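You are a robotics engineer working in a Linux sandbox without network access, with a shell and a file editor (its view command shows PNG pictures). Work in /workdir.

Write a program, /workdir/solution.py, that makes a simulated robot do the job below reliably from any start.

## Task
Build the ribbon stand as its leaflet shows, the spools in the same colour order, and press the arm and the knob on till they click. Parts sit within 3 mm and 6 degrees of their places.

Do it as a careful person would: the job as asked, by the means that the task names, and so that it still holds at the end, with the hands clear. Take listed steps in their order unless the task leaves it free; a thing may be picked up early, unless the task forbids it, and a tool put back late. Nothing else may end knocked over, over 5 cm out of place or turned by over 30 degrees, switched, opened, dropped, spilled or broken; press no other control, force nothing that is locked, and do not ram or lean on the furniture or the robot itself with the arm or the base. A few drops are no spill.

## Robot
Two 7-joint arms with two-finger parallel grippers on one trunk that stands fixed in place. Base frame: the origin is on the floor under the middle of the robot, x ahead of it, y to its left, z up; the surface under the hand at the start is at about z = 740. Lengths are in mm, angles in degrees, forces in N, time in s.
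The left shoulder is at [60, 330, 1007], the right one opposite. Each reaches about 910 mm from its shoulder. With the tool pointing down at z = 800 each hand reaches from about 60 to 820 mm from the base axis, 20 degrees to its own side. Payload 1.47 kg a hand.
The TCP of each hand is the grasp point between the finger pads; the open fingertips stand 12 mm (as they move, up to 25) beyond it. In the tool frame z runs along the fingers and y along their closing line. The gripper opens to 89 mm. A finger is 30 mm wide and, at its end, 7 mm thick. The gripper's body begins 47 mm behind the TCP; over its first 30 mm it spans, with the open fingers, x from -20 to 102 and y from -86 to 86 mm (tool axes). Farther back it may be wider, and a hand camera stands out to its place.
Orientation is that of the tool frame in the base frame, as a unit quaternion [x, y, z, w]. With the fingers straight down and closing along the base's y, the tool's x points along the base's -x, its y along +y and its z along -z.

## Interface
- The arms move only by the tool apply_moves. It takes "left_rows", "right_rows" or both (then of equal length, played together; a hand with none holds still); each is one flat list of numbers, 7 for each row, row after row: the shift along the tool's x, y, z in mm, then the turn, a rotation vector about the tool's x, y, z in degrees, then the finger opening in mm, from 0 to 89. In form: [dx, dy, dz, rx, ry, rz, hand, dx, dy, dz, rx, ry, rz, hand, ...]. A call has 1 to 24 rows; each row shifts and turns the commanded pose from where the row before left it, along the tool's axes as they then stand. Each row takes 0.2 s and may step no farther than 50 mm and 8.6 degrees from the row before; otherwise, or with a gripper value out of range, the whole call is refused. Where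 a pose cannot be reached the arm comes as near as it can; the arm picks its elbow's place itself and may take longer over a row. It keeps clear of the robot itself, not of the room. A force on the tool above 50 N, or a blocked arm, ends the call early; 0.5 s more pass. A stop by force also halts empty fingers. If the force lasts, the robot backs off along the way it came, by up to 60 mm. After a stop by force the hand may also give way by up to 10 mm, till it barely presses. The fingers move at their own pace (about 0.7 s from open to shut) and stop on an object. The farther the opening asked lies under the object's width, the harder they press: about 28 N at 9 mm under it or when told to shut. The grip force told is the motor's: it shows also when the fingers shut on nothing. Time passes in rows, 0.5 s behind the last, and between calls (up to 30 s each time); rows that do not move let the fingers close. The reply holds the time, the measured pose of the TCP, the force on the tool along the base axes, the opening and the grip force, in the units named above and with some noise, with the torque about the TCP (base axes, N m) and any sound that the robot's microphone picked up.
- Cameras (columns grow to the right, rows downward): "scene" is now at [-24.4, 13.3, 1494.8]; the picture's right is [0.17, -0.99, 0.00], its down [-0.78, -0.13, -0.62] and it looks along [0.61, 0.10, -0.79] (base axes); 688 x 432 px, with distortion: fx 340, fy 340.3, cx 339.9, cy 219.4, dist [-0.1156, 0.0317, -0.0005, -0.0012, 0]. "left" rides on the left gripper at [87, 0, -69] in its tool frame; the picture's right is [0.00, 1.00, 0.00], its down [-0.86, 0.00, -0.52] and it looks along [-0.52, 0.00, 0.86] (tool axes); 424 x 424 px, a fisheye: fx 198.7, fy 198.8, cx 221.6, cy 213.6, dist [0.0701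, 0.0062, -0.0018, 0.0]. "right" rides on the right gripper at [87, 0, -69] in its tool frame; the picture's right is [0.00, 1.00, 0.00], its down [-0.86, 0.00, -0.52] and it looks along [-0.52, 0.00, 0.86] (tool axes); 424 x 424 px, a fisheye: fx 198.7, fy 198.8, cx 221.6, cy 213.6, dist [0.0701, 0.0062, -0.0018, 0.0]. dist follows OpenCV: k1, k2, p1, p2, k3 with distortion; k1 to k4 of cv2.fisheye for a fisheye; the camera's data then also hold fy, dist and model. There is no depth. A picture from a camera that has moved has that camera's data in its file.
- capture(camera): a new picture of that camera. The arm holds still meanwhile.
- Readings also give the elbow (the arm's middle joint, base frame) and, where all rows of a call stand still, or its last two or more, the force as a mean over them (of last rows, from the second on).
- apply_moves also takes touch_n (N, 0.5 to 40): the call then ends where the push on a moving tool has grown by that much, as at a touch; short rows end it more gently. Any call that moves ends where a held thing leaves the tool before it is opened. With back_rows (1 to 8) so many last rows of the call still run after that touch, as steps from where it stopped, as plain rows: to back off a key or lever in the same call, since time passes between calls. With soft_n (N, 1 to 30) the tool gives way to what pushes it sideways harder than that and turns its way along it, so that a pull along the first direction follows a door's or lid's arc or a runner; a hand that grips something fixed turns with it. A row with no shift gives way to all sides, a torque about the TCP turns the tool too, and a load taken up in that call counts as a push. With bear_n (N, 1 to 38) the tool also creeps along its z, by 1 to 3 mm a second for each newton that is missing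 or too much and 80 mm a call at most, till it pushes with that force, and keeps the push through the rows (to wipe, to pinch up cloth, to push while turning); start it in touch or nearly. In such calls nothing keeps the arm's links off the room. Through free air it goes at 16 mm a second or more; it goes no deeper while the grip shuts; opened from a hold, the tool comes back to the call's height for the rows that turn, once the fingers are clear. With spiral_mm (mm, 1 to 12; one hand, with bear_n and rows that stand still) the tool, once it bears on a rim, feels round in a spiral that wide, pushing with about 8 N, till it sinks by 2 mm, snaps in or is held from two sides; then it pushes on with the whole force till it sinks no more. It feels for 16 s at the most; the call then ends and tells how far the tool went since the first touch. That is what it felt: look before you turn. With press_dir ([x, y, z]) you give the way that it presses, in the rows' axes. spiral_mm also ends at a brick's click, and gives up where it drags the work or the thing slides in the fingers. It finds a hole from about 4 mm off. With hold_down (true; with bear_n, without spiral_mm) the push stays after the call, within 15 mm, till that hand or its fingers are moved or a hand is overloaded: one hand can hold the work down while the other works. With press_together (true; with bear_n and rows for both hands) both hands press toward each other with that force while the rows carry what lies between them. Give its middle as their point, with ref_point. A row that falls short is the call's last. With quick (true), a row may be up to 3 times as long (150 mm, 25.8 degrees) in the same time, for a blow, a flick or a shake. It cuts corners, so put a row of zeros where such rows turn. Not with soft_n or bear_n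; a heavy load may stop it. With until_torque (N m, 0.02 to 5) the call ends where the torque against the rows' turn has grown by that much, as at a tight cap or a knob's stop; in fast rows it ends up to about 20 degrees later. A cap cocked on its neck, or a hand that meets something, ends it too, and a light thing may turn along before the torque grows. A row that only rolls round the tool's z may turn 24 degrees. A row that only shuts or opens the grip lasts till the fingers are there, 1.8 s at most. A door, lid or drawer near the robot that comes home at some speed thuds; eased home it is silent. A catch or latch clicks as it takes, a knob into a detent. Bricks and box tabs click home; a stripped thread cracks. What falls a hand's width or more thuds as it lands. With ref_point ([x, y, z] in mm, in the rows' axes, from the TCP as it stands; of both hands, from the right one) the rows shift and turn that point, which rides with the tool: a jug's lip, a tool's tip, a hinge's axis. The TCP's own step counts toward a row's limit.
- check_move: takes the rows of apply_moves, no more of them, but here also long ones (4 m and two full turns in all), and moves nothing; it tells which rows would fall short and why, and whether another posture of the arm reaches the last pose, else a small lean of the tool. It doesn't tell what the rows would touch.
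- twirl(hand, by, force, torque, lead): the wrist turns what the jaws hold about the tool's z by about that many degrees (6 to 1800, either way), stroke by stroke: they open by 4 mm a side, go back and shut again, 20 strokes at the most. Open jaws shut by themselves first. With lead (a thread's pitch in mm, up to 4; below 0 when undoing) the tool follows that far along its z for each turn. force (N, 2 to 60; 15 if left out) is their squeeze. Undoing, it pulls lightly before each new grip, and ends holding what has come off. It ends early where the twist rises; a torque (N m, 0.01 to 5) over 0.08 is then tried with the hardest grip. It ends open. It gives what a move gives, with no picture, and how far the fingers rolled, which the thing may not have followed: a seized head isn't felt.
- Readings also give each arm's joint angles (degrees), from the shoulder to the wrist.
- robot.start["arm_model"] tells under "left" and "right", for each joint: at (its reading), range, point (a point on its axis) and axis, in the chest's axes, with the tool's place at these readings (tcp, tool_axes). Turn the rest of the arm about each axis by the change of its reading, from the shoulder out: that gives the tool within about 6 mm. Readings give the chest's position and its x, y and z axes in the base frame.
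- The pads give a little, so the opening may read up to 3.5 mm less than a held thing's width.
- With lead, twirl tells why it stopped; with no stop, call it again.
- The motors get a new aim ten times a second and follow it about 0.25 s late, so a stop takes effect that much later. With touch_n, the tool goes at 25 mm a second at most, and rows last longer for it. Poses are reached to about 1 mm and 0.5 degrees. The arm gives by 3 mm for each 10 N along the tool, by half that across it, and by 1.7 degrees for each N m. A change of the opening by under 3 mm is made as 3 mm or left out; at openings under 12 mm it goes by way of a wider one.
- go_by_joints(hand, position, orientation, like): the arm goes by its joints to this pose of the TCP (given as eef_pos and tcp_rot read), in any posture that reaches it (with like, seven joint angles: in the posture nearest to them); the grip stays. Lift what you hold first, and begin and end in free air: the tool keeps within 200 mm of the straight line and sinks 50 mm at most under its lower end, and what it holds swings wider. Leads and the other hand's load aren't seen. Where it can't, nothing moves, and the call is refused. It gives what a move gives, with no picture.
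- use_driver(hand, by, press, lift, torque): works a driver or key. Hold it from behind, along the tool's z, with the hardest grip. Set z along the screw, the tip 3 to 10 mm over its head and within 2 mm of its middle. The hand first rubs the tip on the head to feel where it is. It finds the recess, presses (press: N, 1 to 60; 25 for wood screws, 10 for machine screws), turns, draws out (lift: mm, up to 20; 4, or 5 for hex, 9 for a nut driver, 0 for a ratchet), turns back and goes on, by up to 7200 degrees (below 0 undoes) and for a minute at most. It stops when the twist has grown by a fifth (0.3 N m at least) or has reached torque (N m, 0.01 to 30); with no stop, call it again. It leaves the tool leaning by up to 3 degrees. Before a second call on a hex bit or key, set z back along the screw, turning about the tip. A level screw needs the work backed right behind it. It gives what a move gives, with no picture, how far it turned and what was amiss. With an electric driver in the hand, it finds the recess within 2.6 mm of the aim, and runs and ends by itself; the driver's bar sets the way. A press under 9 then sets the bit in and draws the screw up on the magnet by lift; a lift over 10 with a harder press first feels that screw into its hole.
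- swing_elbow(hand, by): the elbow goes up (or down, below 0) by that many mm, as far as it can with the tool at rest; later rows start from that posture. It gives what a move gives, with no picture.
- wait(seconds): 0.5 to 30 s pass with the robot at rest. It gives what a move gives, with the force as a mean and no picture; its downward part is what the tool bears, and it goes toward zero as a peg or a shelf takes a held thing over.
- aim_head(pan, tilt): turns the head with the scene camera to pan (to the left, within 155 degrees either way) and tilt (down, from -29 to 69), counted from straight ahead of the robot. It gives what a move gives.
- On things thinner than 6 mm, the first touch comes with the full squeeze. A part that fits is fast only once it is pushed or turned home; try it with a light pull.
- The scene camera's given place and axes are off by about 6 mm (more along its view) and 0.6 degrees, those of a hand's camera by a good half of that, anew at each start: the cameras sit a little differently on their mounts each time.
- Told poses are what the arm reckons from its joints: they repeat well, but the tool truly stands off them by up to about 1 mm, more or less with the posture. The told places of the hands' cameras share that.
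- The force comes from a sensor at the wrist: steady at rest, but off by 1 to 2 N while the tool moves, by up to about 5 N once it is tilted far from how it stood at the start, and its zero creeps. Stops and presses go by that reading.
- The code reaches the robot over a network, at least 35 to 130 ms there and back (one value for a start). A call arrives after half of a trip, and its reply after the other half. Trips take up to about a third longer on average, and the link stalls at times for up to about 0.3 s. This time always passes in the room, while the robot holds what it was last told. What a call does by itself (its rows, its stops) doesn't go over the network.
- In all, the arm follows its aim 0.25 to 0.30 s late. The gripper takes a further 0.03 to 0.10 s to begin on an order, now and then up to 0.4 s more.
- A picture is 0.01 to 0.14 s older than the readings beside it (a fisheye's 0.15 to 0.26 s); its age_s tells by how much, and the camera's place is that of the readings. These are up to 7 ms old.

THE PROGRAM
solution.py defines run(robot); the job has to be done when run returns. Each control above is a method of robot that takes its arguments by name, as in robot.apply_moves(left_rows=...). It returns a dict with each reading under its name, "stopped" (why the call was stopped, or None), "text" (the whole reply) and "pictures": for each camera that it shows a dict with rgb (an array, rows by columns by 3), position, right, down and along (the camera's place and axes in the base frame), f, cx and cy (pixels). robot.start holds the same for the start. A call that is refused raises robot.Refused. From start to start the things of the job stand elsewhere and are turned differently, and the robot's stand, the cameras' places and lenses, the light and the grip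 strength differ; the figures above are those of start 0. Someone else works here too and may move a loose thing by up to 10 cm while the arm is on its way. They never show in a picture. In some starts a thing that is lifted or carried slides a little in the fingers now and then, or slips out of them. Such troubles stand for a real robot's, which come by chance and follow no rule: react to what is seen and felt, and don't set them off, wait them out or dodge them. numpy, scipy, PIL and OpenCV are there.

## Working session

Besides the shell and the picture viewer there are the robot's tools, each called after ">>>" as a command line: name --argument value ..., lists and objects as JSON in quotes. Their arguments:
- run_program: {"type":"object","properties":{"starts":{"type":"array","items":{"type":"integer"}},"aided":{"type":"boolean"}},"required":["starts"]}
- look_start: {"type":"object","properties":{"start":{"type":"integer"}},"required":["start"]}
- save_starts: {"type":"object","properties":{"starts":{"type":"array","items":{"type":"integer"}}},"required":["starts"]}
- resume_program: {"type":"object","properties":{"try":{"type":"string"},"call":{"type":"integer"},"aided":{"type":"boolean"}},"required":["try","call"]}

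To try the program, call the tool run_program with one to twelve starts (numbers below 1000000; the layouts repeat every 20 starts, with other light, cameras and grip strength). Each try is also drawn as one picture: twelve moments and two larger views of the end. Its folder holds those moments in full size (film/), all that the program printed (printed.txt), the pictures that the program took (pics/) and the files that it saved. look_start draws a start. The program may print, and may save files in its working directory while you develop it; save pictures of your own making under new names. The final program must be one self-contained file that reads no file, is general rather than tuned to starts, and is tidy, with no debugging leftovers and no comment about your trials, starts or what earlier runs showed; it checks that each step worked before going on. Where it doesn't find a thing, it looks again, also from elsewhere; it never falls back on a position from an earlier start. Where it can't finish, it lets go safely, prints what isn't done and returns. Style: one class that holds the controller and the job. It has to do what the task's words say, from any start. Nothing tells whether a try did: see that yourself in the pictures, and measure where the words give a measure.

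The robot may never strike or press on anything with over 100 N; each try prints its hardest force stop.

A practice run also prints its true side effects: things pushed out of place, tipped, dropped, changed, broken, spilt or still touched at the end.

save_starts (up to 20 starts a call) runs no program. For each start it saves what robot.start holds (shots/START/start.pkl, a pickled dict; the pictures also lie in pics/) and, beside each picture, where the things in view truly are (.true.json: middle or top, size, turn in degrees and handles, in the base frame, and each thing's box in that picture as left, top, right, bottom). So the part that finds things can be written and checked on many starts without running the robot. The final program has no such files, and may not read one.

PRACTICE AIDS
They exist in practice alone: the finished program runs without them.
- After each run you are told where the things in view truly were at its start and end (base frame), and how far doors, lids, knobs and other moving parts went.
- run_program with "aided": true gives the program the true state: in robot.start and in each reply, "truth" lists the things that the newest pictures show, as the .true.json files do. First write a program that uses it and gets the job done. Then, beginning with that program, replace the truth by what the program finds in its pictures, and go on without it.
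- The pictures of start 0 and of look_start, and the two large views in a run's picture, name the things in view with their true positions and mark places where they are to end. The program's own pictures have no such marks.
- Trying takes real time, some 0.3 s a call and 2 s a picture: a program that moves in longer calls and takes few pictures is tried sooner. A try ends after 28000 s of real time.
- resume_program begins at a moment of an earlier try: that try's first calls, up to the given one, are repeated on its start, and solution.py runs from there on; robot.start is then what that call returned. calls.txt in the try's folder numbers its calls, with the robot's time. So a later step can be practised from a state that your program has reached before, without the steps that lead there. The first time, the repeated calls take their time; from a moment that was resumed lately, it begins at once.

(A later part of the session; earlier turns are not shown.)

```bash
cd /workdir; cat dev/src/e_handling.py
```

```text
    # ------------------------------------------------------------------ picking and placing

    @staticmethod
    def squared(name, in_hand):
        """A part's pose in the tool frame once the shut fingers have centred and squared it."""
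        centre = apply(in_hand, GRIP_POINTS[name]) * [1, 0, 1]
        if name not in ("plinth", "upright"):
            in_hand = in_hand @ turn(0, 0, bearing(-in_hand[2, :2] if abs(in_hand[2, 2]) < LEVEL else in_hand[0, :2]))
        across = in_hand[:3, np.abs(in_hand[1, :3]).argmax()]
        rotation = turn(*np.degrees(np.cross(across * np.sign(across[1]), (0, 1, 0)))) @ pose(in_hand[:3, :3])
        return shift(*centre) @ rotation @ shift(*np.negative(GRIP_POINTS[name]))

    def grasp(self, name, frame, side, tilt, along=0.0):
        """The grasp of a part at a pose; `side` is the camera's heading, counted from the part's length."""
        if name == "plinth":
            heading, width = bearing(frame[:3, 0]), 18.5
        elif name == "upright":
            heading, width = bearing(frame[:3, 2 * (frame[2, 0] > 0.7)]), 22 if abs(frame[2, 1]) > 0.7 else 44
        else:
            heading, width = bearing(frame[:3, 2]) * (abs(frame[2, 2]) < LEVEL), {"arm": 12, "knob": 26}.get(name, 56)
        length = frame if name == "upright" else turn(0, 0, heading + side)
        point = apply(frame, GRIP_POINTS[name]) + along * length[:3, 0]
        bottom = apply(frame, np.vstack(MODELS[name].bodies))[:, 2].min()
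        point[2] = max(point[2] - 13, 2.5 + (bottom if bottom > self.table + 15 else self.table))
        corner = (-15 * np.sign(tilt), 0, fingertip(width))
        tool = tool_pose(point, heading + side, tilt, corner if abs(tilt) > 35 else (0, 0, corner[2] - 7))
        tool[2, 3] += point[2] - apply(tool, corner)[2]
        return Record(tool=tool, in_hand=self.squared(name, inv(tool) @ frame), width=width,
                      opening=round(width + (13 if name == "plinth" else 18)), choice=(side, tilt, along))

    def grasps(self, name, frame, choices, maps):
        """Those of the chosen grasps that the hand can take, the best first."""
        options = [self.grasp(name, frame, *choice) for choice in choices]
        if options:
            points = hand_skin(options[0].opening)
            costs = sum(self.cost([shift(0, 0, rise) @ option.tool for option in options], points, maps)
                        for rise in (0, HOVER))
            for option, cost in zip(options, costs):
                option.cost = cost
        return sorted((option for option in options if option.cost < 100), key=lambda option: option.cost)

    @staticmethod
    def fitting_choices(name, frame):
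        """The grasps with which a part that lies so can go onto the stand."""
        if name == "arm":
            return [(0, -20), (0, -5)] if abs(frame[2, 2]) < 0.1 else []
        if name == "upright" and frame[2, 0] > LEVEL:
            return [(180, 30, 40), (0, -25, 40)]
        if frame[2, 2] < LEVEL:
            return []
        if name == "upright":
            return [(0, -15, 30), (0, -22, 30), (180, 58, 36), (180, 45, 36)]
        return list(product(range(-180, 180, 10), [49]))

    @staticmethod
    def moving_choices(name, frame):
        """The grasps with which a part can be set down elsewhere, or another way up."""
        if name == "plinth":
            return [(side, tilt, along) for side in (-90, 90) for tilt, along in ((0, 0), (15, 0), (30, 2))]
        if name == "upright" or abs(frame[2, 2]) < LEVEL:
            return list(product((0, 180), (-20, -10, 0, 15, 30, 45), (0, 30) if name == "upright" else (0, 9, -9)))
        return list(product(range(-180, 180, 15), (-20, 0, 25, 60), (0, 9)))

    def pick(self, name, choose):
        """Picks a part up with the first grasp that `choose` gives, looking at the part again on the way."""
        for _ in range(6):
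            grasp = next(iter(choose()), None)
            if grasp is None:
                break
            self.grip(grasp.opening)
            view = self.look(shift(0, 0, HOVER) @ grasp.tool)
            if self.relocate(name, view) > 5:
                continue
            tool = self.grasp(name, self.parts[name], *grasp.choice).tool
            self.settle(shift(0, 0, 32) @ tool)
            if self.slide(shift(0, 0, 1) @ tool, touch_n=5.0):
                self.settle(tool)
                frame, support = self.fit([self.look()], MODELS[name], self.parts[name], (2, 2, 0.3, 0.1, 0.1, 1))
                if support > 0.3 and norm(self.middle(name, frame) - self.middle(name)) < 4:
                    self.grip(0.0)
                    self.pause()
                    leaning = np.abs(frame[2, :3]).max() < LEVEL
                    if -4 < self.width() - grasp.width < (8 if leaning else 2):
                        self.take(name, frame)
                        return grasp
                    self.grip(grasp.opening)
            self.slide(shift(0, 0, HOVER) @ tool)
        raise RuntimeError(f"the {name} could not be picked up")

    def take(self, name, frame):
        """Records a part as held and lifts it; one that lies under the stand's arm is drawn out first."""
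        self.held, self.holder, self.held_width, self.picked_at = name, self.hand, self.width(), self.tool()
        self.in_hand = self.squared(name, inv(self.tool()) @ frame)
        self.in_hand = self.fit([self.look()], MODELS[name], self.in_hand, (1, 0.4, 1, 0.3, 0.3, 0.3),
                                (3, 2, 2), apply(self.in_hand, GRIP_POINTS[name]), in_hand=True)[0]
        if "arm" in self.done and self.gap(apply(frame, MODELS[name].skin) + 50 * UP, self.obstacles()) < 1:
            out = self.parts["plinth"][:3, 0]
            self.advance(UP * 5)
            self.advance(out * np.clip((self.seat("knob") - frame)[:3, 3] @ out + 50, 0, 130), touch_n=8.0)
        self.advance(UP * 14, step=7.0)

    def relocate(self, name, view):
        """Finds a part again in a close picture; gives how far it is from where it was."""
        before, middle = self.parts[name], self.middle(name)
        frame, support = self.fit([view], MODELS[name], before, ON_TABLE, blockers=self.blockers([name]))
        if support < 0.55 or self.likeness(name, [view], frame) < 0.6:
            lying = shift(*-middle[:2], -self.table) @ before
            frame = self.best_fit(name, [view], [frame, *self.guesses(name, [view], [lying], middle, 130)])
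        self.note(name, frame)
        return norm(apply(frame, GRIP_POINTS[name]) - apply(before, GRIP_POINTS[name])) + between(
            *(f[:3, 0 if name in ("plinth", "upright") else 2] for f in (frame, before)))

    def measure_held(self, views):
        """Measures how the held part sits in the fingers now, in case it has slid."""
        def fit(change, slack, reaches):
            return self.fit(views, MODELS[self.held], shift(*pivot) @ change @ shift(*-pivot) @ self.in_hand,
                            (slack, 0.4, slack, 0.3, slack, 0.3), reaches, pivot, in_hand=True)

        pivot = UP * (fingertip(self.width()) - 10)
        same, support = fit(np.eye(4), 0.7, (3, 2, 2))
        slid, better = max((fit(shift(*way) @ turn(0, spin, 0), 5, (9, 6, 4, 3, 2, 2))
                            for way in [(0, 0, 0), *ring(9, 0, 6)[:, [0, 2, 1]]]
                            for spin in ((-10, 0, 10) if self.held in ("upright", "arm") else [0])),
                           key=lambda result: result[1])
        self.in_hand = slid if better > support + 0.06 else same

    def let_go(self, retreat):
        name, self.held = self.held, None
        self.note(name, self.tool() @ self.in_hand)
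        self.grip(min(89.0, self.held_width + 13))
        self.advance(retreat)

    def set_down(self, tool, frame):
        """Carries the held part till the table bears it, at about this tool pose, and leaves it at that pose."""
        name = self.held
        self.travel(shift(0, 0, 14) @ tool)
        self.approach(shift(0, 0, 0.3) @ tool, 7.0)
        self.let_go(UP * 45)
        self.note(name, frame)

    def spots(self, name, frames, maps):
        """Those of the poses at which a part would lie free on the bare table, each with its gap."""
        frames, points = np.array(frames), apply_each(frames, MODELS[name].skin)
        points[..., 2] = self.table + 1
        on_table = self.bare[self.cell_of(points)].all(1)
        gaps = self.gap(points[on_table], maps + 99 * (maps > 0))
        return frames[on_table][gaps >= 6], gaps[gaps >= 6]

    def moves(self, name, targets):
        """Grasps that can bring a part to one of the (cost, pose) targets, each with its goal, the best first."""
        if not targets:
            return []
        maps, (costs, frames) = self.obstacles(name, "rest" * (name == "arm")), map(np.array, zip(*targets))
        options = self.grasps(name, self.parts[name], self.moving_choices(name, self.parts[name]), maps)
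        for grasp in options:
            tools, points = frames @ inv(grasp.in_hand), hand_skin(grasp.opening)
            drops = np.clip(self.table + 2 - apply_each(tools, points)[..., 2].min(1), 0, 12)
            tools[:, 2, 3] += drops
            totals = costs + self.cost(tools, points, maps) + drops / 6 + 100 * (np.abs(tools[:, 2, 1]) > 0.1)
            grasp.cost += totals.min() + 0.3 * bool(grasp.choice[2])
            grasp.goal = tools[totals.argmin()], frames[totals.argmin()]
        return sorted((option for option in options if option.cost < 100), key=lambda option: option.cost)

    def able_hand(self, name, targets):
        """The hand, by preference the left, that can bring a part to one of the targets; None if neither can."""
        for hand in SIDES:
            with self.using(hand):
                if self.moves(name, targets):
                    return hand
        return None

    def move_part(self, name, targets):
        """Moves a part to one of the (cost, pose) targets."""
        hand = self.able_hand(name, targets)
        if hand is None:
            raise RuntimeError(f"there is no way to move the {name}")
        if hand == "right":
            self.go_home()
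        with self.using(hand):
            if hand == "right":
                self.grip(89.0)
                self.calibrate(self.close_views(self.middle("plinth")), ["plinth"])
            self.set_down(*self.pick(name, lambda: self.moves(name, targets)).goal)
            if hand == "right":
                self.go_home()
```

```bash
cd /workdir; cat dev/src/f_job.py
```

```text
    # ------------------------------------------------------------------ the stand

    def seat(self, name, plinth=None):
        """Where a part belongs: on the stand as last measured, or on a plinth at a given pose."""
        if name == "upright":
            return (self.parts["plinth"] if plinth is None else plinth) @ UPRIGHT_ON_PLINTH
        base = self.parts["upright" if name == "arm" else "arm"] if plinth is None else plinth @ UPRIGHT_ON_PLINTH
        if name in HUES:
            return base @ shift(0, 0, FIRST_SPOOL + SPOOL_PITCH * self.order.index(name))
        return base @ shift(0, 0, SHOULDER * (name == "knob"))

    def stroke(self, name):
        """How far a part goes from first meeting the stand to its seat."""
        if name in HUES:
            return TIP - FIRST_SPOOL - SPOOL_PITCH * self.order.index(name)
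        return {"upright": SOCKET, "arm": TENON, "knob": TIP - SHOULDER}[name]

    def fitting_axes(self, name, plinth=None):
        """Two directions across a part's way onto the stand, and the way back from its seat, as columns."""
        return self.seat(name, plinth)[:3, :3][:, ::-1 if name == "upright" else 1]

    def short_of_seat(self, name, frame=None):
        """How far a part at a pose, or in the hand, still has to go."""
        frame = self.tool() @ self.in_hand if frame is None else frame
        return (frame - self.seat(name))[:3, 3] @ self.fitting_axes(name)[:, 2]

    def fitting_tool(self, name, in_hand, short, aside=(0, 0), plinth=None):
        """The tool pose that holds a part so far short of its seat, and so far off its line."""
        return shift(*(self.fitting_axes(name, plinth) @ [*aside, short])) @ self.seat(name, plinth) @ inv(in_hand)

    @staticmethod
    def brace_tool(plinth):
        """The right hand's pose with its fingertips against the upright's back, behind the hole."""
        back = apply(plinth @ UPRIGHT_ON_PLINTH @ LEANING, (2, 0, -21.5))
        return tool_pose(back, bearing(plinth[:3, 0]), 60, (15, 0, fingertip(BRACE_OPENING)))

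    def brace(self):
        """Sets the right hand's fingertips behind the upright; tells whether the hand had to move."""
        goal, axis = self.brace_tool(self.parts["plinth"]), self.parts["plinth"][:3, 0]
        miss = apart(self.aim["right"], goal)[0]
        if self.braced and miss < 2.5:
            return False
        with self.using("right"):
            if not self.braced or miss > 20:
                self.unbrace()
                self.grip(BRACE_OPENING)
                self.braced = True
                self.travel(shift(*(-30 * axis)) @ goal)
                self.settle(shift(*(-9 * axis)) @ goal)
            self.slide(goal, step=2.0)
        return True

    def unbrace(self):
        if self.braced:
            with self.using("right"):
                self.advance(-30 * self.tool()[:3, 2])
                self.go_home()
            self.braced = False

    def assembly(self, names):
        """One model of these parts as they now stand, in the frame of the first."""
        return joined(*[(MODELS[name], inv(self.parts[names[0]]) @ self.parts[name]) for name in names])

    def carry(self, names, frame):
        """Records that the first of these parts is at a pose and that the others went with it."""
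        change = frame @ inv(self.parts[names[0]])
        self.parts.update({name: change @ self.parts[name] for name in names})

    def blockers(self, names):
        return [(MODELS[name].solids, self.parts[name]) for name in self.done if name not in names]

    def measure_stand(self, views, hidden=()):
        """Measures the plinth's place, and how what is built on it leans in the socket's play."""
        frame, _ = self.fit(views, self.assembly(self.done), self.parts["plinth"], ON_TABLE, (12, 8, 5, 3),
                            blockers=hidden)
        self.carry(self.done, shift(*frame[:2, 3], self.table) @ turn(0, 0, bearing(frame[:3, 0])))
        frame, support = self.fit(views, MODELS["plinth"], self.parts["plinth"], (3, 3, 0.15, 0.01, 0.01, 2),
                                  (5, 3, 2, 2), blockers=[*hidden, *self.blockers(["plinth"])])
        if support < 0.4:
            raise RuntimeError("the stand is not where it was")
        self.carry(self.done, frame)
        if "upright" in self.done:
            top, seat = self.done[1:], self.seat("upright") @ LEANING
            frame, _ = self.fit(views, self.assembly(top), seat, (0.4, 0.4, 0.3, 0.4, 0.4, 0.5), (6, 4, 3, 2, 2),
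                                apply(seat, (-78, 0, -11)), blockers=[*hidden, *self.blockers(top)])
            self.carry(top, frame)

    # ------------------------------------------------------------------ the job

    def site_costs(self, plinths):
        """How easily both hands can build on a plinth at each of these poses."""
        maps, plinths = self.obstacles("plinth", "upright"), np.asarray(plinths)
        spool = self.grasp("red", shift(0, 0, self.table), 0, 49)
        arm = self.grasp("arm", shift(0, 0, self.table) @ ARM_ON_REST, 0, -20)
        upright = self.grasp("upright", shift(0, 0, self.table + 22), 0, -15, 30)
        moments = [(self.order[0], spool, 0), (self.order[0], spool, 140), ("arm", arm, 0), ("upright", upright, 0)]
        fitting = sum(self.cost(plinths @ self.fitting_tool(name, grasp.in_hand, short, plinth=np.eye(4)),
                                hand_skin(grasp.opening), maps) for name, grasp, short in moments)
        with self.using("right"):
            return fitting + self.cost(plinths @ shift(-30, 0, 0) @ self.brace_tool(np.eye(4)),
                                       hand_skin(BRACE_OPENING), maps)

    def plinth_spots(self, headings):
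        """The free places near the plinth for it to stand with one of these headings, each with its gap."""
        places = self.parts["plinth"][:3, 3] + lattice(range(-150, 61, 10), range(-120, 166, 15), [0])
        turned = [turn(0, 0, heading) for heading in headings]
        frames = [shift(*place) @ frame for frame in turned for place in places]
        return self.spots("plinth", frames, self.obstacles("plinth"))

    def sites(self):
        """The best places for the plinth with the arm pointing to the left hand, each with its cost."""
        frames, gaps = self.plinth_spots(range(60, 125, 10))
        if not len(frames):
            return []
        costs = self.site_costs(frames) + 20 / gaps + norm((frames - self.parts["plinth"])[:, :3, 3], axis=1) / 400
        return [(costs[k], frames[k]) for k in np.argsort(costs)[:80]]

    def stopovers(self):
        """Places for a plinth that cannot go to a site in one move; they cost less the nearer its socket comes."""
        frames, gaps = self.plinth_spots(range(0, 360, 20))
        return [(norm(apply(frame, GRIP_POINTS["plinth"]) - self.shoulder["left"]) / 30 + 20 / gap, frame)
                for frame, gap in zip(frames, gaps)]

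    def place_plinth(self):
        """Leaves the plinth where both hands can work on it, or moves it to such a place."""
        for _ in range(4):
            sites = self.sites()
            if self.site_costs([self.parts["plinth"]])[0] < min([99, *(cost + 0.5 for cost, _ in sites)]):
                return
            if not self.able_hand("plinth", sites):
                self.make_room("plinth")
                sites = self.stopovers()
            self.move_part("plinth", sites)
            self.relocate("plinth", self.look(self.vantage(self.middle("plinth"), 0, 25, 220)))
        raise RuntimeError("the plinth does not stand where it can be built on")

    def fitting_grasps(self, name, frame, maps):
        """The grasps of a part at a pose that also serve to fit it; first the easy ones that need little turning."""
        options = self.grasps(name, frame, self.fitting_choices(name, frame), maps)
        for option in options:
            tool = self.fitting_tool(name, option.in_hand, 0)
            option.spin = abs(wrap(tool_angles(tool)[0] - tool_angles(option.tool)[0]))
            if name == "upright":
                option.cost += self.cost([tool], hand_skin(option.opening), maps)[0]
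            if name == "arm":
                option.cost += option.choice[1] > -20
        return sorted((option for option in options if option.cost < EASY),
                      key=lambda option: option.cost + option.spin / 100)

    def better_places(self, name):
        """Poses from which a part can be fitted, or at least be turned further, each with its cost."""
        middle, maps, found = self.middle(name), self.obstacles(name), []
        for lying in LYING[name][name == "arm":2]:
            offsets = lattice(range(-240, 241, 30), range(-240, 241, 30), [self.table]) + middle * [1, 1, 0]
            turned = [turn(0, 0, spin) @ lying for spin in range(0, 360, 20)]
            frames, gaps = self.spots(name, [shift(*offset) @ frame for offset in offsets for frame in turned], maps)
            costs = norm(frames[:, :3] @ [*MODELS[name].middle, 1] - middle, axis=1) / 150 + 15 / gaps
            for k in np.argsort(costs)[:1250:5]:
                ease = ([option.cost for option in self.fitting_grasps(name, frames[k], maps)]
                        or [20 + option.cost for option in self.grasps(name, frames[k], [(0, -20)], maps)])
                found += [(costs[k] + cost, frames[k]) for cost in ease[:1]]
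        flips = [shift(0, 0, 20) @ turn(0, 180, 0)] * (name in HUES)
        return found + [(cost, frame @ flip) for flip in flips for cost, frame in found]

    def make_room(self, name):
        """Moves away a loose neighbour that alone keeps the fingers off a part."""
        def free(*ignore):
            frame = self.parts[name]
            return self.grasps(name, frame, self.moving_choices(name, frame), self.obstacles(name, "rest", *ignore))

        loose = [other for other in PARTS[::-1] if other in self.parts and other != name
                 and (other not in self.done or self.done == [other])]
        other = None if free() else next(filter(free, loose), None)
        if other:
            self.move_part(other, self.sites() if other == "plinth" else self.better_places(other))

    def fetch(self, name):
        """Picks a part up for fitting; one that lies badly for that is first set down anew."""
        def choose():
            return self.fitting_grasps(name, self.parts[name], self.obstacles(name, "rest" * (name == "arm")))

        if not choose():
            self.unbrace()
            self.make_room(name)
        for _ in range(4):
            if choose():
                break
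            self.move_part(name, self.better_places(name))
            if name == "knob":
                self.find_hole(name)
        self.pick(name, choose)
        self.advance(UP * 20, step=12.0)

    def line_up(self, name, aside, again):
        """Measures the stand and the held part; tells whether the part came untouched to just before the stand."""
        short = self.stroke(name)
        for _ in range(3):
            if name == "upright":
                above = self.fitting_tool(name, self.in_hand, short + 28)
                socket = apply(self.seat(name), (-68, 0, -11))
                places = [self.vantage(socket, tool_angles(above)[0], 45, 190), above]
            else:
                places = [self.fitting_tool(name, self.in_hand, short + 34, (rise, 0))
                          for rise in ((90, 48) if again else [48])]
            views = [self.look(place) for place in places]
            self.measure_held(views[-1:])
            self.measure_stand(views)
            if name == "upright" or not self.brace():
                break
        self.settle(self.fitting_tool(name, self.in_hand, short + 22, aside))
        if not self.approach(self.fitting_tool(name, self.in_hand, short + 7, aside), 5.0):
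            return False
        self.settle(self.fitting_tool(name, self.in_hand, short + 4, aside))
        return True

    def feed(self, name, aside, goal):
        """Pushes the held part on in short steps, giving way sideways; tells whether it came to the goal."""
        self.pause()
        at_rest, limit = self.force(), FEED_LIMITS.get(name, BLOCKED)
        for short in np.arange(self.short_of_seat(name) - 2, goal - 16, -min(2.0, limit / 4)):
            self.slide(self.fitting_tool(name, self.in_hand, short, aside), step=1.5)
            push = (self.force() - at_rest) @ self.fitting_axes(name)
            aside += 0.25 * (push[:2] - np.clip(push[:2], -0.7, 0.7))
            if push[2] > limit and self.short_of_seat(name) > goal - 2:
                break
            if self.short_of_seat(name) < goal:
                return True
        return False

    def engagements(self, name, depth):
        """Tries the held part on the measured line and beside it; yields each line on which it goes in by a depth."""
        for count, aside in enumerate(np.array(OFFSETS, float)):
            if self.line_up(name, aside, count > 0) and self.feed(name, aside, self.stroke(name) - depth):
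                yield aside
            self.slide(self.fitting_tool(name, self.in_hand, self.stroke(name) + 24, aside), step=5.0)
        raise RuntimeError(f"the {name} does not go on")

    def ease(self, *hands):
        """Takes the push off: the aims go back to where the hands stand."""
        self.play({hand: [blend(self.aim[hand], self.tool(hand), share) for share in np.linspace(0.125, 1, 8)]
                   for hand in hands})

    def press(self, limit):
        """Both hands close in along the arm until it clicks, the grip slips or the push reaches a limit."""
        axis = self.parts["upright"][:3, 2]
        self.ease("left")
        at_rest, brace = self.force(), self.aim["right"]
        push, loaded_at = 0.0, self.tool()
        for _ in range(round(limit / 2) + 12):
            if self.clicked or push > limit or apart(loaded_at, self.tool())[0] > limit / 3:
                break
            self.play({hand: [shift(*(axis * way)) @ self.aim[hand]]
                       for hand, way in (("left", -2.2), ("right", 1.8 * (push > 3)))})
            push = (self.force() - at_rest) @ axis
            if push < BLOCKED:
                loaded_at = self.tool()
        self.ease("left", "right")
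        with self.using("right"):
            self.slide(brace, step=2.0)

    def fit_upright(self, name):
        self.feed(name, next(self.engagements(name, 5)), 1.5)
        self.let_go(UP * 50)

    def slide_spool(self, name, aside):
        """Slides the held spool along the arm to its seat and leaves it; tells whether it got there."""
        arrived = self.approach(self.fitting_tool(name, self.in_hand, self.allowance, aside), 7.0)
        if arrived or self.short_of_seat(name) < 6:
            self.let_go(self.seat(name)[:3, 2] * (self.stroke(name) + 24))
        return not self.held

    def fit_spool(self, name):
        next(aside for aside in self.engagements(name, TIP - SHOULDER + 8) if self.slide_spool(name, aside))

    def adjust_spool(self, name, short):
        """Takes hold of a spool again that hangs so far short of its seat, till it is seen to sit there."""
        for tolerance in (1.6, 2.0, 2.4, 2.4):
            if abs(short) < tolerance:
                return
            grasp = self.grasp(name, shift(0, 0, self.table), 0, 49)
            self.grip(grasp.opening)
            self.travel(self.fitting_tool(name, grasp.in_hand, self.stroke(name) + 30, (-SPOOL_SAG, 0)))
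            if self.slide(self.fitting_tool(name, grasp.in_hand, short + 2, (-SPOOL_SAG, 0)), touch_n=5.0):
                self.grip(0.0)
                self.advance(-short * self.seat(name)[:3, 2], touch_n=7.0)
                self.grip(grasp.opening)
            self.slide(self.fitting_tool(name, grasp.in_hand, self.stroke(name) + 30))
            short = self.inspect(name)
        raise RuntimeError(f"the {name} spool does not sit in its place")

    def fit_clicking(self, name):
        """Puts the arm or the knob on and presses it as hard as the grip safely allows."""
        self.clicked = False
        next(self.engagements(name, self.stroke(name) - 5))
        self.press(GRIP_PUSH)
        self.let_go(UP * 40 if name == "arm" else self.seat(name)[:3, 2] * 45)

    def push_home(self, name, short):
        """Presses on the arm's collar or on the knob's dome with the sides of the fingertips."""
        self.brace()
        axis = self.seat(name)[:3, 2]
        face = apply(self.seat(name), UP * ((COLLAR if name == "arm" else KNOB) + max(short, 3) + 4))
        tool = tool_pose(face, bearing(axis), 0, (-15, 0, fingertip(0) - 12))
        self.grip(30.0)
        self.travel(shift(*(10 * axis + 40 * UP)) @ tool)
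        if self.slide(tool, touch_n=5.0):
            self.settle(tool)
            self.grip(0.0)
            self.press(FIRM_PUSH)
            self.grip(30.0)
        self.slide(shift(*(10 * axis + 40 * UP)) @ tool)
        if not self.clicked:
            raise RuntimeError(f"the {name} did not click")

    def inspect(self, name):
        """Looks whether a part is on the stand; gives how far it is short of its seat."""
        def hanging(short):
            return self.fitting_tool(name, np.eye(4), short, (-SPOOL_SAG * (name in HUES), 0))

        heading, middle = bearing(self.parts["plinth"][:3, 0]), self.middle(name, hanging(0))
        side, tilt = (0, -15) if name == "knob" else (-70, 5)
        self.parts.setdefault(name, hanging(0))
        views = [self.look(self.vantage(middle, heading + side, tilt, 170))]
        del self.parts[name]
        self.measure_stand(views, [(MODELS[name].solids, hanging(0))])
        frame, support = max(
            (self.fit(views, MODELS[name], hanging(short), (2, 2, 0.5, 1, 1, 1), blockers=self.blockers([name]))
             for short in np.arange(0, self.stroke(name) - 9, 8) if self.likeness(name, views, hanging(short)) > 0.4),
            key=lambda result: result[1], default=(None, 0))
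        if support < 0.35:
            raise RuntimeError(f"the {name} is not on the stand")
        short = self.short_of_seat(name, frame)
        self.parts[name] = hanging(short if name in HUES else 0)
        return short

    def add_part(self, name):
        """Brings a part onto the stand and checks it there; one that is not on the table may be on it already."""
        loose = name in self.parts
        if loose:
            self.fetch(name)
            fit = self.fit_spool if name in HUES else self.fit_upright if name == "upright" else self.fit_clicking
            fit(name)
        short = self.inspect(name)
        if name in HUES:
            if loose and abs(short) < 4:
                self.allowance -= 0.7 * short
            self.adjust_spool(name, short)
        elif name != "upright" and not self.clicked:
            self.push_home(name, short)
            self.inspect(name)

    def build(self, name):
        """Does one step of the leaflet."""
        if name == "plinth":
            self.place_plinth()
        else:
            self.add_part(name)
        self.clicked = False
        self.done.append(name)

    def look_around(self, again):
        """Finds the stand and the loose parts again from above."""
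        if self.done == ["plinth"]:
            self.done = []
        if abs(self.joints()[2]) > 100:
            self.unfold()
        views = [self.look(place) for place in self.lookouts(again - 1)]
        loose, current = [name for name in PARTS if name not in self.done], self.steps[len(self.done)]
        before = {name: self.parts.pop(name) for name in loose if name in self.parts}
        if self.done:
            guesses = self.guesses("plinth", views, LYING["plinth"], self.middle("plinth"), 150)
            self.carry(self.done, self.best_fit("plinth", views, [self.parts["plinth"], *guesses], least=-1))
        for name, guess in before.items():
            frame = self.best_fit(name, views, [guess], least=0.55)
            if frame is not None and name != current:
                self.note(name, frame)
        for name in loose:
            if name not in self.parts:
                self.recover(name, views)
                if name in ("upright", "knob") and name in self.parts:
                    self.find_hole(name)
        if "plinth" not in self.parts:
            raise RuntimeError("the plinth is not in sight")
        if self.done[3:] and current in self.parts:
            del self.parts[self.done.pop()]

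    def withdraw(self):
        """Puts back what is held, and takes both hands clear of the work."""
        self.take_in(self.robot.wait(seconds=0.5), SIDES)
        self.unbrace()
        if self.held:
            with self.using(self.holder):
                self.advance(UP * 25, touch_n=8.0)
                self.set_down(self.picked_at, self.parts[self.held])
        for hand in ("right", "left"):
            with self.using(hand):
                self.go_home()
                self.grip(89.0)

    def work(self, again):
        """Looks at the table and does the steps that are left."""
        if again:
            self.withdraw()
        if self.steps:
            self.look_around(again)
        else:
            self.survey(again)
            self.steps = ["plinth", "upright", "arm", *self.order, "knob"]
        for name in self.steps[len(self.done):]:
            self.build(name)

    def attempt(self, step, *arguments):
        """Does a step; tells whether it went through."""
        try:
            step(*arguments)
        except (RuntimeError, LookupError, ValueError, self.robot.Refused) as trouble:
            print(f"Trouble: {trouble}.")
            return False
        return True

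    def run(self):
        for again in range(ATTEMPTS):
            if self.attempt(self.work, again):
                break
        if not any(self.attempt(self.withdraw) for _ in range(3)):
            print("The hands are not back at rest.")
        left = self.steps[len(self.done):] if self.steps else ["everything"]
        print(f"Not done: {', '.join(left)}." if left else "The ribbon stand is built.")


def run(robot):
    RibbonStand(robot).run()
```

```bash
cd /workdir; dev/L 35 62 | grep -n -B8 -A8 "met something" | head -60; echo ------; dev/L 35 70 | grep -n -B30 -A6 "could not be picked" | head -70
```

```text
73- 365 travel l [591.3,30.7,911.2]/[-11,15] [-113,-26,139,104,17,43,10] 0.09
74- 367 stand sup 0.77 moved [-0.33,0.76,0.25] lean 1.62 
75- 367 inspect red short -0.60 sup [0.77,0.15,0.15,0.24] allow 0.00 
76- 367 == build yellow t 435.40
77- 378 travel l [513.9,494.8,838]/[90,49] [-123,-33,117,130,-36,37,118] 0.09
78- 380 relocate yellow moved 0.08 sup 0.90 
79- 393 picked yellow (90,49,0) 1.16 w 54.90 sup 0.89 0.83 [-16.75,0.56,23.68] 
80- 399 ! apply_moves stopped in row 7 (left hand): the held thing left the tool; the commanded pose is now the measured one None [629.2,253.2,855.9] 43.80
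81: 399 PRINT Trouble: the left hand met something on its way.
82- 399 withdraw t 473.40
83- 400 PRINT Trouble: the yellow slipped out of the fingers.
84- 400 withdraw t 474.40
85- 401 unbrace t 475.50
86- 402 go_home t 476.50
87- 411 travel r [380,-400,1050]/[100,0] [-19,-30,5,131,2,79,-115] 0.10
88- 411 go_home t 489.00
89- 415 travel r [380,-400,1050]/[100,0] [-19,-30,5,131,2,79,-115] 0.01
------
1- 0 survey 0 t 0.00
2- 5 travel r [380,-400,1050]/[100,0] [12,-32,-19,131,-10,80,-103] 0.09
3- 12 travel l [440,370,1030]/[0,25] [-4,-38,-3,148,1,45,-8] 0.09
4- 18 travel l [440,170,1030]/[0,25] [1,-32,23,142,3,45,22] 0.01
5- 24 travel l [420,0,1030]/[0,25] [-4,-16,49,125,-7,49,50] 0.01
6- 31 travel l [567.3,359.5,851.2]/[80,35] [-33,25,47,118,-61,65,129] 0.10
7- 38 travel l [585.7,437.2,870.6]/[60,-5] [-63,36,59,104,-30,63,68] 0.02
8- 51 travel l [571.1,508.7,838]/[-85,45] [-63,45,37,91,16,72,-122] 0.09
9- 53 mount [0.05,-2.2,-4.62] [0.04,0.26,0.05] 739.90 ['red','yellow','green','blue','purple'] 
10- 53 == build plinth t 76.60
11- 53 move_part plinth . t 76.60
12- 63 travel l [617.6,162.2,844.9]/[2,0] [-2,31,22,98,-14,54,28] 0.10
13- 65 relocate plinth moved 1.08 sup 0.81 
14- 74 travel l [616.7,161.8,844.8]/[2,0] [-3,31,24,99,-15,54,28] 0.01
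15- 76 relocate plinth moved 430.92 sup 0.04 
16- 83 travel l [668.2,-83,847.9]/[2,15] [28,54,16,60,-26,57,50] 0.07
17- 85 relocate plinth moved 0.54 sup 0.69 
18- 87 ! apply_moves stopped in row 2 (left hand): the force on the tool changed by as much as was asked; the commanded pose now lies on the row's line None [668,-82.9,795.6] 32.40
19- 91 travel l [667.9,-82.7,847.9]/[2,15] [28,54,15,61,-26,56,51] 0.01
20- 93 relocate plinth moved 0.42 sup 0.66 
21- 97 ! apply_moves stopped in row 2 (left hand): the force on the tool changed by as much as was asked; the commanded pose now lies on the row's line None [667.8,-82.7,795.5] 32.40
22- 101 travel l [668.1,-82.5,847.9]/[2,15] [28,54,15,60,-25,57,50] 0.01
23- 103 relocate plinth moved 0.09 sup 0.66 
24- 105 ! apply_moves stopped in row 2 (left hand): the force on the tool changed by as much as was asked; the commanded pose now lies on the row's line None [668.1,-82.5,795.6] 32.40
25- 109 travel l [668.1,-82.5,847.9]/[2,15] [29,54,14,61,-25,56,50] 0.01
26- 111 relocate plinth moved 0.09 sup 0.64 
27- 114 ! apply_moves stopped in row 2 (left hand): the force on the tool changed by as much as was asked; the commanded pose now lies on the row's line None [667.8,-82.5,795.7] 32.40
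28: 115 PRINT Trouble: the plinth could not be picked up.
29- 115 withdraw t 140.30
30- 116 unbrace t 141.40
31- 116 go_home t 141.40
32- 120 travel r [380,-400,1050]/[100,0] [12,-32,-19,131,-10,80,-102] 0.01
33- 120 go_home t 144.40
34- 126 travel l [440,370,1030]/[0,25] [3,-38,-9,148,-5,45,-2] 0.09
```

```bash
cd /workdir; dev/L 35 70 | sed -n 34,60p; ls runs/035_start70 | head -20; dev/C 35 70 63 88 | cut -c1-200 | head -30; cat dev/show.py | head -40
```

```text
 126 travel l [440,370,1030]/[0,25] [3,-38,-9,148,-5,45,-2] 0.09
 127 look_around 1 t 156.90
 130 travel l [440,370,1030]/[0,25] [3,-38,-9,148,-5,45,-2] 0.02
 139 travel l [440,170,1030]/[0,25] [9,-31,16,143,-2,44,26] 0.02
 145 travel l [420,0,1030]/[0,25] [7,-14,40,124,-12,49,53] 0.02
 147 recover plinth . t 172.50
 152 travel l [613.4,-34.6,850.2]/[35,35] [22,45,30,83,-63,66,111] 0.07
 158 travel l [674.2,12.5,872]/[60,-5] [8,59,40,52,-29,78,98] 0.01
 172 travel l [685.8,87.6,836.7]/[-100,45] [-8,53,25,74,29,61,-107] 0.09
 174 recovered [669.96,4.03,753.8] [0,-0,1] cpu 10.28
 174 found rest upright red yellow green blue purple arm knob plinth
 174 == build plinth t 209.40
 174 move_part plinth . t 209.40
 181 travel l [667.3,89.7,844.8]/[2,0] [32,44,-14,75,11,62,18] 0.07
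 183 relocate plinth moved 0.98 sup 0.84 
 195 picked plinth (90,0,0) 4.10 w 17.60 sup 0.77 0.84 [-0.45,85.86,37.16] 
 195 set_down [620,-21.7,774.8]/[-180,0] [620,64,739.8]/[-90,180] t 234.00
 202 travel l [620,-21.7,788.8]/[-180,0] [19,51,20,73,-18,59,-138] 0.17
 214 travel l [589.8,64.8,877.7]/[0,15] [43,21,-15,110,-3,36,31] 0.09
 216 relocate plinth moved 1.38 sup 0.86 
 216 == build upright t 261.40
 224 travel l [640.9,287.2,839.6]/[-76,45] [-20,31,12,105,51,54,-121] 0.08
 226 relocate upright moved 0.67 sup 0.77 
 237 picked upright (180,45,36) 1.10 w 43.90 sup 0.80 0.85 [-1.75,-0.18,10.49] 
 246 travel l [507.5,-110.5,833.6]/[45,45] [70,49,-17,77,-33,70,118] 0.16
 255 travel l [619,18.7,890]/[90,-45] [12,31,6,98,54,51,72] 0.15
 257 held [0.29,0.17,0.2] [-0,-0.04,0.03] sup 0.85 w 43.90 
calls.txt
film
film.png
log.txt
pics
printed.txt
rec.pkl
snaps.pkl
solution.py
63 apply 1 90.6 [617.7,162.7,844.8] F [0.2,0.1,0.1] M [-0.01,0.03,0.0] w 32.4  
64 wait 1 91.6 [617.7,162.5,844.6] F [0.2,0.0,-0.1] M [-0.01,0.02,0.01] w 32.4  
65 pic 77
66 apply 4 93.1 [616.9,161.8,807.4] F [0.3,0.1,0.1] M [-0.01,0.04,0.01] w 32.4  
67 apply 2 94.9 [617.1,161.8,775.7] F [0.3,-0.2,0.0] M [0.02,0.05,0.01] w 32.4  
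68 apply 1 95.7 [616.7,161.7,775.0] F [0.2,0.1,-0.1] M [-0.01,0.04,0.01] w 32.4  
69 wait 1 96.7 [616.7,161.7,775.0] F [0.2,0.1,-0.1] M [-0.01,0.04,0.01] w 32.4  
70 pic 83
71 apply 4 98.2 [616.9,161.7,844.6] F [-0.1,0.4,-0.3] M [-0.05,-0.01,0.01] w 32.4  
73 apply 4 99.6 [617.0,161.8,844.3] F [0.2,0.1,-0.3] M [-0.01,0.02,0.0] w 32.4  
74 apply 1 100.4 [617.0,161.8,844.3] F [0.1,0.0,-0.2] M [-0.01,0.02,0.01] w 32.4  
75 wait 1 101.5 [617.0,161.8,844.3] F [0.1,0.2,-0.2] M [-0.03,0.02,0.01] w 32.4  
76 pic 90
78 apply 6 104.5 [639.9,52.7,846.6] F [0.3,0.1,-0.2] M [-0.01,0.04,0.0] w 32.4  
79 apply 6 106.3 [669.1,-83.0,848.3] F [0.1,0.0,-0.1] M [-0.01,0.0,0.01] w 32.4  
80 apply 1 107.1 [669.2,-82.5,848.5] F [0.1,0.1,-0.1] M [-0.01,0.01,0.0] w 32.4  
81 apply 1 107.8 [669.2,-82.5,848.5] F [0.1,0.1,-0.1] M [-0.01,0.01,0.0] w 32.4  
82 apply 1 108.6 [668.6,-83.0,847.8] F [0.1,-0.1,-0.1] M [0.04,0.02,0.01] w 32.4  
83 apply 1 110.2 [667.8,-83.6,847.3] F [0.2,0.0,0.0] M [0.0,0.03,0.0] w 32.4  
84 wait 1 111.2 [667.9,-83.6,847.6] F [0.3,0.0,0.0] M [0.0,0.06,0.0] w 32.4  
85 pic 101
86 apply 4 112.7 [668.2,-83.2,810.3] F [0.3,0.0,0.2] M [0.0,0.05,0.0] w 32.4  
87 apply 2 114.3 [668.0,-82.9,795.6] F [0.0,0.4,0.9] M [0.02,0.05,0.01] w 32.4 stopped in row 2 (left hand): the force on the tool changed by as much 
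88 apply 3 115.5 [667.8,-82.4,847.1] F [0.2,0.2,-0.2] M [-0.02,0.03,0.0] w 32.4  
import sys,glob; sys.path.insert(0,'/workdir/dev')
from util import *
ims=[]
for n in sys.argv[1:]:
    if '_' in n: d=f"/workdir/runs/{int(n.split('_')[0]):03d}_start{n.split('_')[1]}/"; continue
    if n[0]=='f': im=np.array(Image.open(sorted(glob.glob(d+'film/*'))[int(n[1:])]).convert('RGB'))[:340,60:484].copy()
    else: im=load(glob.glob(d+f'pics/{int(n):03d}_*.png')[0])['rgb'][:340].copy()
    cv2.putText(im,n,(3,16),0,0.55,(255,255,0),1); ims.append(im)
grid(ims,min(len(ims),3),'/workdir/v/a.png')
```

```bash
cd /workdir; cat dev/debug.py | cut -c1-200 | head -120; cat dev/off.py | cut -c1-200 | head -70
```

```text
# ---- development wrapper (not part of the final program)
import pickle as _pickle, traceback as _tb, time as _time, sys as _sys
def _slim(r):
    r={k:v for k,v in r.items() if k!='text' or r.get('stopped') or 'time_s' not in r}
    r['pictures']={c:{k:v for k,v in p.items() if k!='rgb'} for c,p in r.get('pictures',{}).items()}
    return r
class _Rec:
    def __init__(s, robot):
        s.robot=robot; s.start=robot.start; s.Refused=robot.Refused; s.calls=[]; s.n=0; s.truth=None
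    def __getattr__(s, name):
        def f(**kw):
            s.n+=1
            try: r=getattr(s.robot,name)(**kw)
            except s.Refused as e:
                _log('REFUSED',name,str(e)[:200]); s.calls.append((name,kw,str(e))); raise
            s.calls.append((name,kw,_slim(r)))
            if name=='capture': s.truth=r.get('truth')
            if r.get('stopped') or r.get('heard'): _log('  !',name,str(r.get('stopped'))[:130],r.get('heard'),r.get('left_eef_pos'),r.get('left_width'))
            if name=='check_move' and 'fall short' in r['text'] and any('fall short' in k for k in r): _log('  check:',r['text'][:160].replace('\n',' '))
            return r
        return f
_LOG=[]; _R=[None]; _FITS=[]
def _f(x):
    if isinstance(x,np.ndarray) and x.shape==(4,4): return f'{x[:3,3].round(1).tolist()}/{np.round(tool_angles(x)).tolist()}'
    if isinstance(x,np.ndarray): return str(x.round(2).tolist())
    if isinstance(x,(float,np.floating)): return f'{x:.2f}'
    if callable(x) or isinstance(x,Record) or isinstance(x,list) and x and isinstance(x[0],(Record,tuple)): return '.'
    return str(x)
def _log(*a): _LOG.append(f'{_R[0].n:4d} '+' '.join(map(_f,a)))
import builtins as _b
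def print(*a): _log('PRINT',*a); _b.print(*a)
def _wrap(name,before=None,after=None):
    if not hasattr(RibbonStand,name): return
    orig=getattr(RibbonStand,name)
    def g(self,*a,**k):
        c=before(self,*a,**k) if before else None
        r=orig(self,*a,**k)
        if after: after(self,r,c,*a,**k)
        return r
    setattr(RibbonStand,name,g)
_TN={'plinth':'stand plinth','upright':'stand upright','arm':'stand arm','knob':'stand knob','rest':'dowel rest'}
def _err(self,name,frame):
    c=[(norm(self.middle(name,frame)-t['centre']),i) for i,t in enumerate(_R[0].truth or []) if _TN.get(name,'spool') in t['name']]
    if not c: return ''
    t=_R[0].truth[min(c)[1]]
    return f"{name} err{(self.middle(name,frame)-t['centre']).round(1).tolist()}t{t['tilt']}"
for _n in ('build','push_home','withdraw','press','move_part','unbrace','go_home','set_down','recover','roll_over','survey','look_around'):
    _wrap(_n,lambda self,*a,_n=_n,**k:_log('==' if _n=='build' else ' ',_n,*a,'t',self.state['time_s']))
_wrap('travel',lambda self,goal:_time.process_time(),lambda self,r,c,goal:_log('    travel',self.hand[0],goal,np.round(self.joints()).astype(int),_time.process_time()-c))
_wrap('make_view',None,lambda self,r,c,*a:vars(r).update(n=_R[0].n,k=sum(c[0]=='capture' for c in _R[0].calls)-1,w=self.width()))
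def _fit(self,r,c,views,shape,guess,slack,reaches=None,pivot=None,in_hand=False,blockers=()):
    who=_sys._getframe(2).f_code.co_name
    if who not in('best_fit','calibrate'): _FITS.append((who,None,None,r))
_wrap('fit',None,_fit)
_wrap('calibrate',None,lambda self,r,c,*a:_log('  mount',(inv(self.told_mount[self.hand])@self.mount[self.hand])[:3,3],turn_of(inv(self.told_mount[self.hand])@self.mount[self.hand]),self.table,self.or
_wrap('relocate',None,lambda self,r,c,name,view:_log('  relocate',name,'moved',r,'sup',_FITS[-1][3][1],_err(self,name,self.parts[name])))
_wrap('pick',None,lambda self,r,c,name,ch:_log('  picked',name,r.choice,r.cost,'w',self.width(),'sup',_FITS[-2][3][1],_FITS[-1][3][1],self.in_hand[:3,3],_err(self,name,self.tool()@self.in_hand)))
_wrap('measure_held',lambda self,*a:self.in_hand,lambda self,r,c,*a:_log('  held',(inv(c)@self.in_hand)[:3,3],turn_of(inv(c)@self.in_hand),'sup',max(f[3][1] for f in _FITS[-7:]),'w',self.width(),_err(
_wrap('measure_stand',lambda self,*a,**k:dict(self.parts),lambda self,r,c,*a,**k:_log('  stand sup',_FITS[-1][3][1],'moved',self.middle(self.done[-1])-self.middle(self.done[-1],c[self.done[-1]]),'lean
_wrap('brace',None,lambda self,r,c:r and _log('  braced',self.tool('right'),self.state['right_ft_force']))
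_wrap('feed',None,lambda self,r,c,name,aside,*a:_log('  feed',r,aside,self.short_of_seat(name),self.force()))
_wrap('take_in',None,lambda self,r,c,reply,*a:reply.get('heard') and _log('  force',self.force(),self.state['right_ft_force']))
_wrap('inspect',lambda self,name:len(_FITS),lambda self,r,c,name:_log('  inspect',name,'short',r,'sup',np.array([f[3][1] for f in _FITS[c:] if f[0]=='<genexpr>'][:4]),'allow',self.allowance,_err(self,
_wrap('find_hole',None,lambda self,r,c,n:_log('  hole',_FITS[-1][3][1],self.parts[n][:3,2],_err(self,n,self.parts[n])))
_wrap('recover',lambda *a:_time.process_time(),lambda self,r,c,name,v:_log('  recovered',*((self.middle(name),self.parts[name][2,:3],_err(self,name,self.parts[name])) if name in self.parts else ['noth
import copy as _copy
_SNAPS=[]
def _pack(a):
    if isinstance(a,Record) and hasattr(a,'rgb'): return dict(view=a.k,w=a.w,hand=a.hand,held=a.held,in_hand=a.in_hand)
    return [_pack(x) for x in a] if isinstance(a,list) else a
def _snap(n):
    def f(self,*a):
        _SNAPS.append(dict(what=n,n=_R[0].n,args=_pack(list(a)),truth=_R[0].truth,vars={x:_copy.copy(y) if x not in('surroundings','bare') else y for x,y in vars(self).items() if x not in('robot','cel
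    return f
for _n in ('measure_stand','measure_held','relocate','calibrate','recover','map_table','read_leaflet','build','withdraw','look_around'):
    _wrap(_n,_snap(_n),lambda self,r,c,*a:c.update(result=r,after=dict(self.parts),in_hand=self.in_hand,mount=dict(self.mount)))
_wrap('look_around',None,lambda self,r,c,*a:_log('  found',*[_err(self,n,f) or n for n,f in self.parts.items()]))
def run(robot):
    r=_R[0]=_Rec(robot); job=_R.append(RibbonStand(r)) or _R[-1]
    try: job.run()
    except Exception as e: _log(_tb.format_exc()[-700:]); print('CRASH',repr(e))
    finally:
        if not globals().get('_REPLAY'):
            open('log.txt','w').write('\n'.join(_LOG)+'\n'); _pickle.dump((_slim(robot.start),r.calls),open('rec.pkl','wb')); _pickle.dump(_SNAPS,open('snaps.pkl','wb'))
        print('done',job.done,'calls',r.n,'cpu',round(_time.process_time()))
import sys,glob,pickle,time,os; sys.path.insert(0,'/workdir/dev'); os.chdir('/workdir')
import util
src=''.join(open(f).read() for f in sorted(glob.glob('dev/src/*.py')))
open('/tmp/core.py','w').write(src)
exec(compile(src,'/tmp/core.py','exec'))
def P(f): return pickle.load(open(f,'rb'))
def mk(s): return RibbonStand(Record(start=P(f'shots/{s}/start.pkl')))
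def vw(v,f):
    r=P(f)
    if 'state' in r: v.state=r['state']
    x=v.make_view(r['pictures']['left']); x.truth=r.get('truth'); return x
def overlay(v,view,items,k=3,crop=None):
    im=cv2.resize(view.rgb.astype(np.uint8),None,fx=k,fy=k,interpolation=cv2.INTER_CUBIC); allp=[]
    for shape,T in items:
        m=v.match_edges(view,shape,T,2,[])
        for p,d,s in zip(v.project(view,apply(T,m.points)),m.distance,m.strength):
            q=((p+.5)*k-.5).round().astype(int); allp.append(q)
            cv2.circle(im,tuple(q),0,(0,255,0) if abs(d)<.8 and s>.4 else (255,0,0),-1)
    if crop and allp:
        c=np.clip(np.mean(allp,0).astype(int)-crop//2,0,424*k-crop); im=im[c[1]:c[1]+crop,c[0]:c[0]+crop]
    return im
def pv(v,f,w=88.9):
    v.state=dict(v.state,left_width=w); return v.make_view(util.load(f))
def pics(run): return sorted(glob.glob(f'runs/{run}/pics/*_left.png'),key=lambda f:int(os.path.basename(f).split('_')[0]))[1:]
def SN(run,st,what=None):
    d=f'runs/{run:03d}_start{st}/'; S=P(d+'snaps.pkl'); v=mk(st%20); cache={}
    caps=[(k['camera'],r) for n,k,r in P(d+'rec.pkl')[1] if n=='capture']
    files=sorted(glob.glob(d+'pics/*_left.png')+glob.glob(d+'pics/*_right.png'),key=lambda f:int(os.path.basename(f).split('_')[0]))[-len(caps):]
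    def un(a):
        if isinstance(a,dict) and 'view' in a:
            k=a['view']
            if k not in cache:
                v.state={a['hand']+'_width':a['w']}; v.hand,v.held,v.in_hand=a['hand'],a['held'],a['in_hand']
                cache[k]=v.make_view(dict(caps[k][1]['pictures'][v.hand],rgb=cv2.imread(files[k])[...,::-1])); cache[k].file=files[k]; cache[k].truth=caps[k][1].get('truth')
            return cache[k]
        return [un(x) for x in a] if isinstance(a,list) else a
    S=[s for s in S if what is None or s['what'] in what]
    for s in S:
        v.told_mount=s['vars']['told_mount']; s['args']=un(s['args'])
        s['views']=[w for a in s['args'] for w in (a if isinstance(a,list) else [a]) if hasattr(w,'rgb')]
    return S
def use(v,s,M=None):
    vars(v).update(s['vars']); v.parts=dict(v.parts)
    if M is not None: v.mount=M
def recal(v,S):
    s=[x for x in S if x['what']=='calibrate'][-1]; use(v,s); v.calibrate(*s['args']); return v.mount
```

```bash
cd /workdir; python3 dev/show.py 35_70 77 83 90 101
```

```text
(no output)
```

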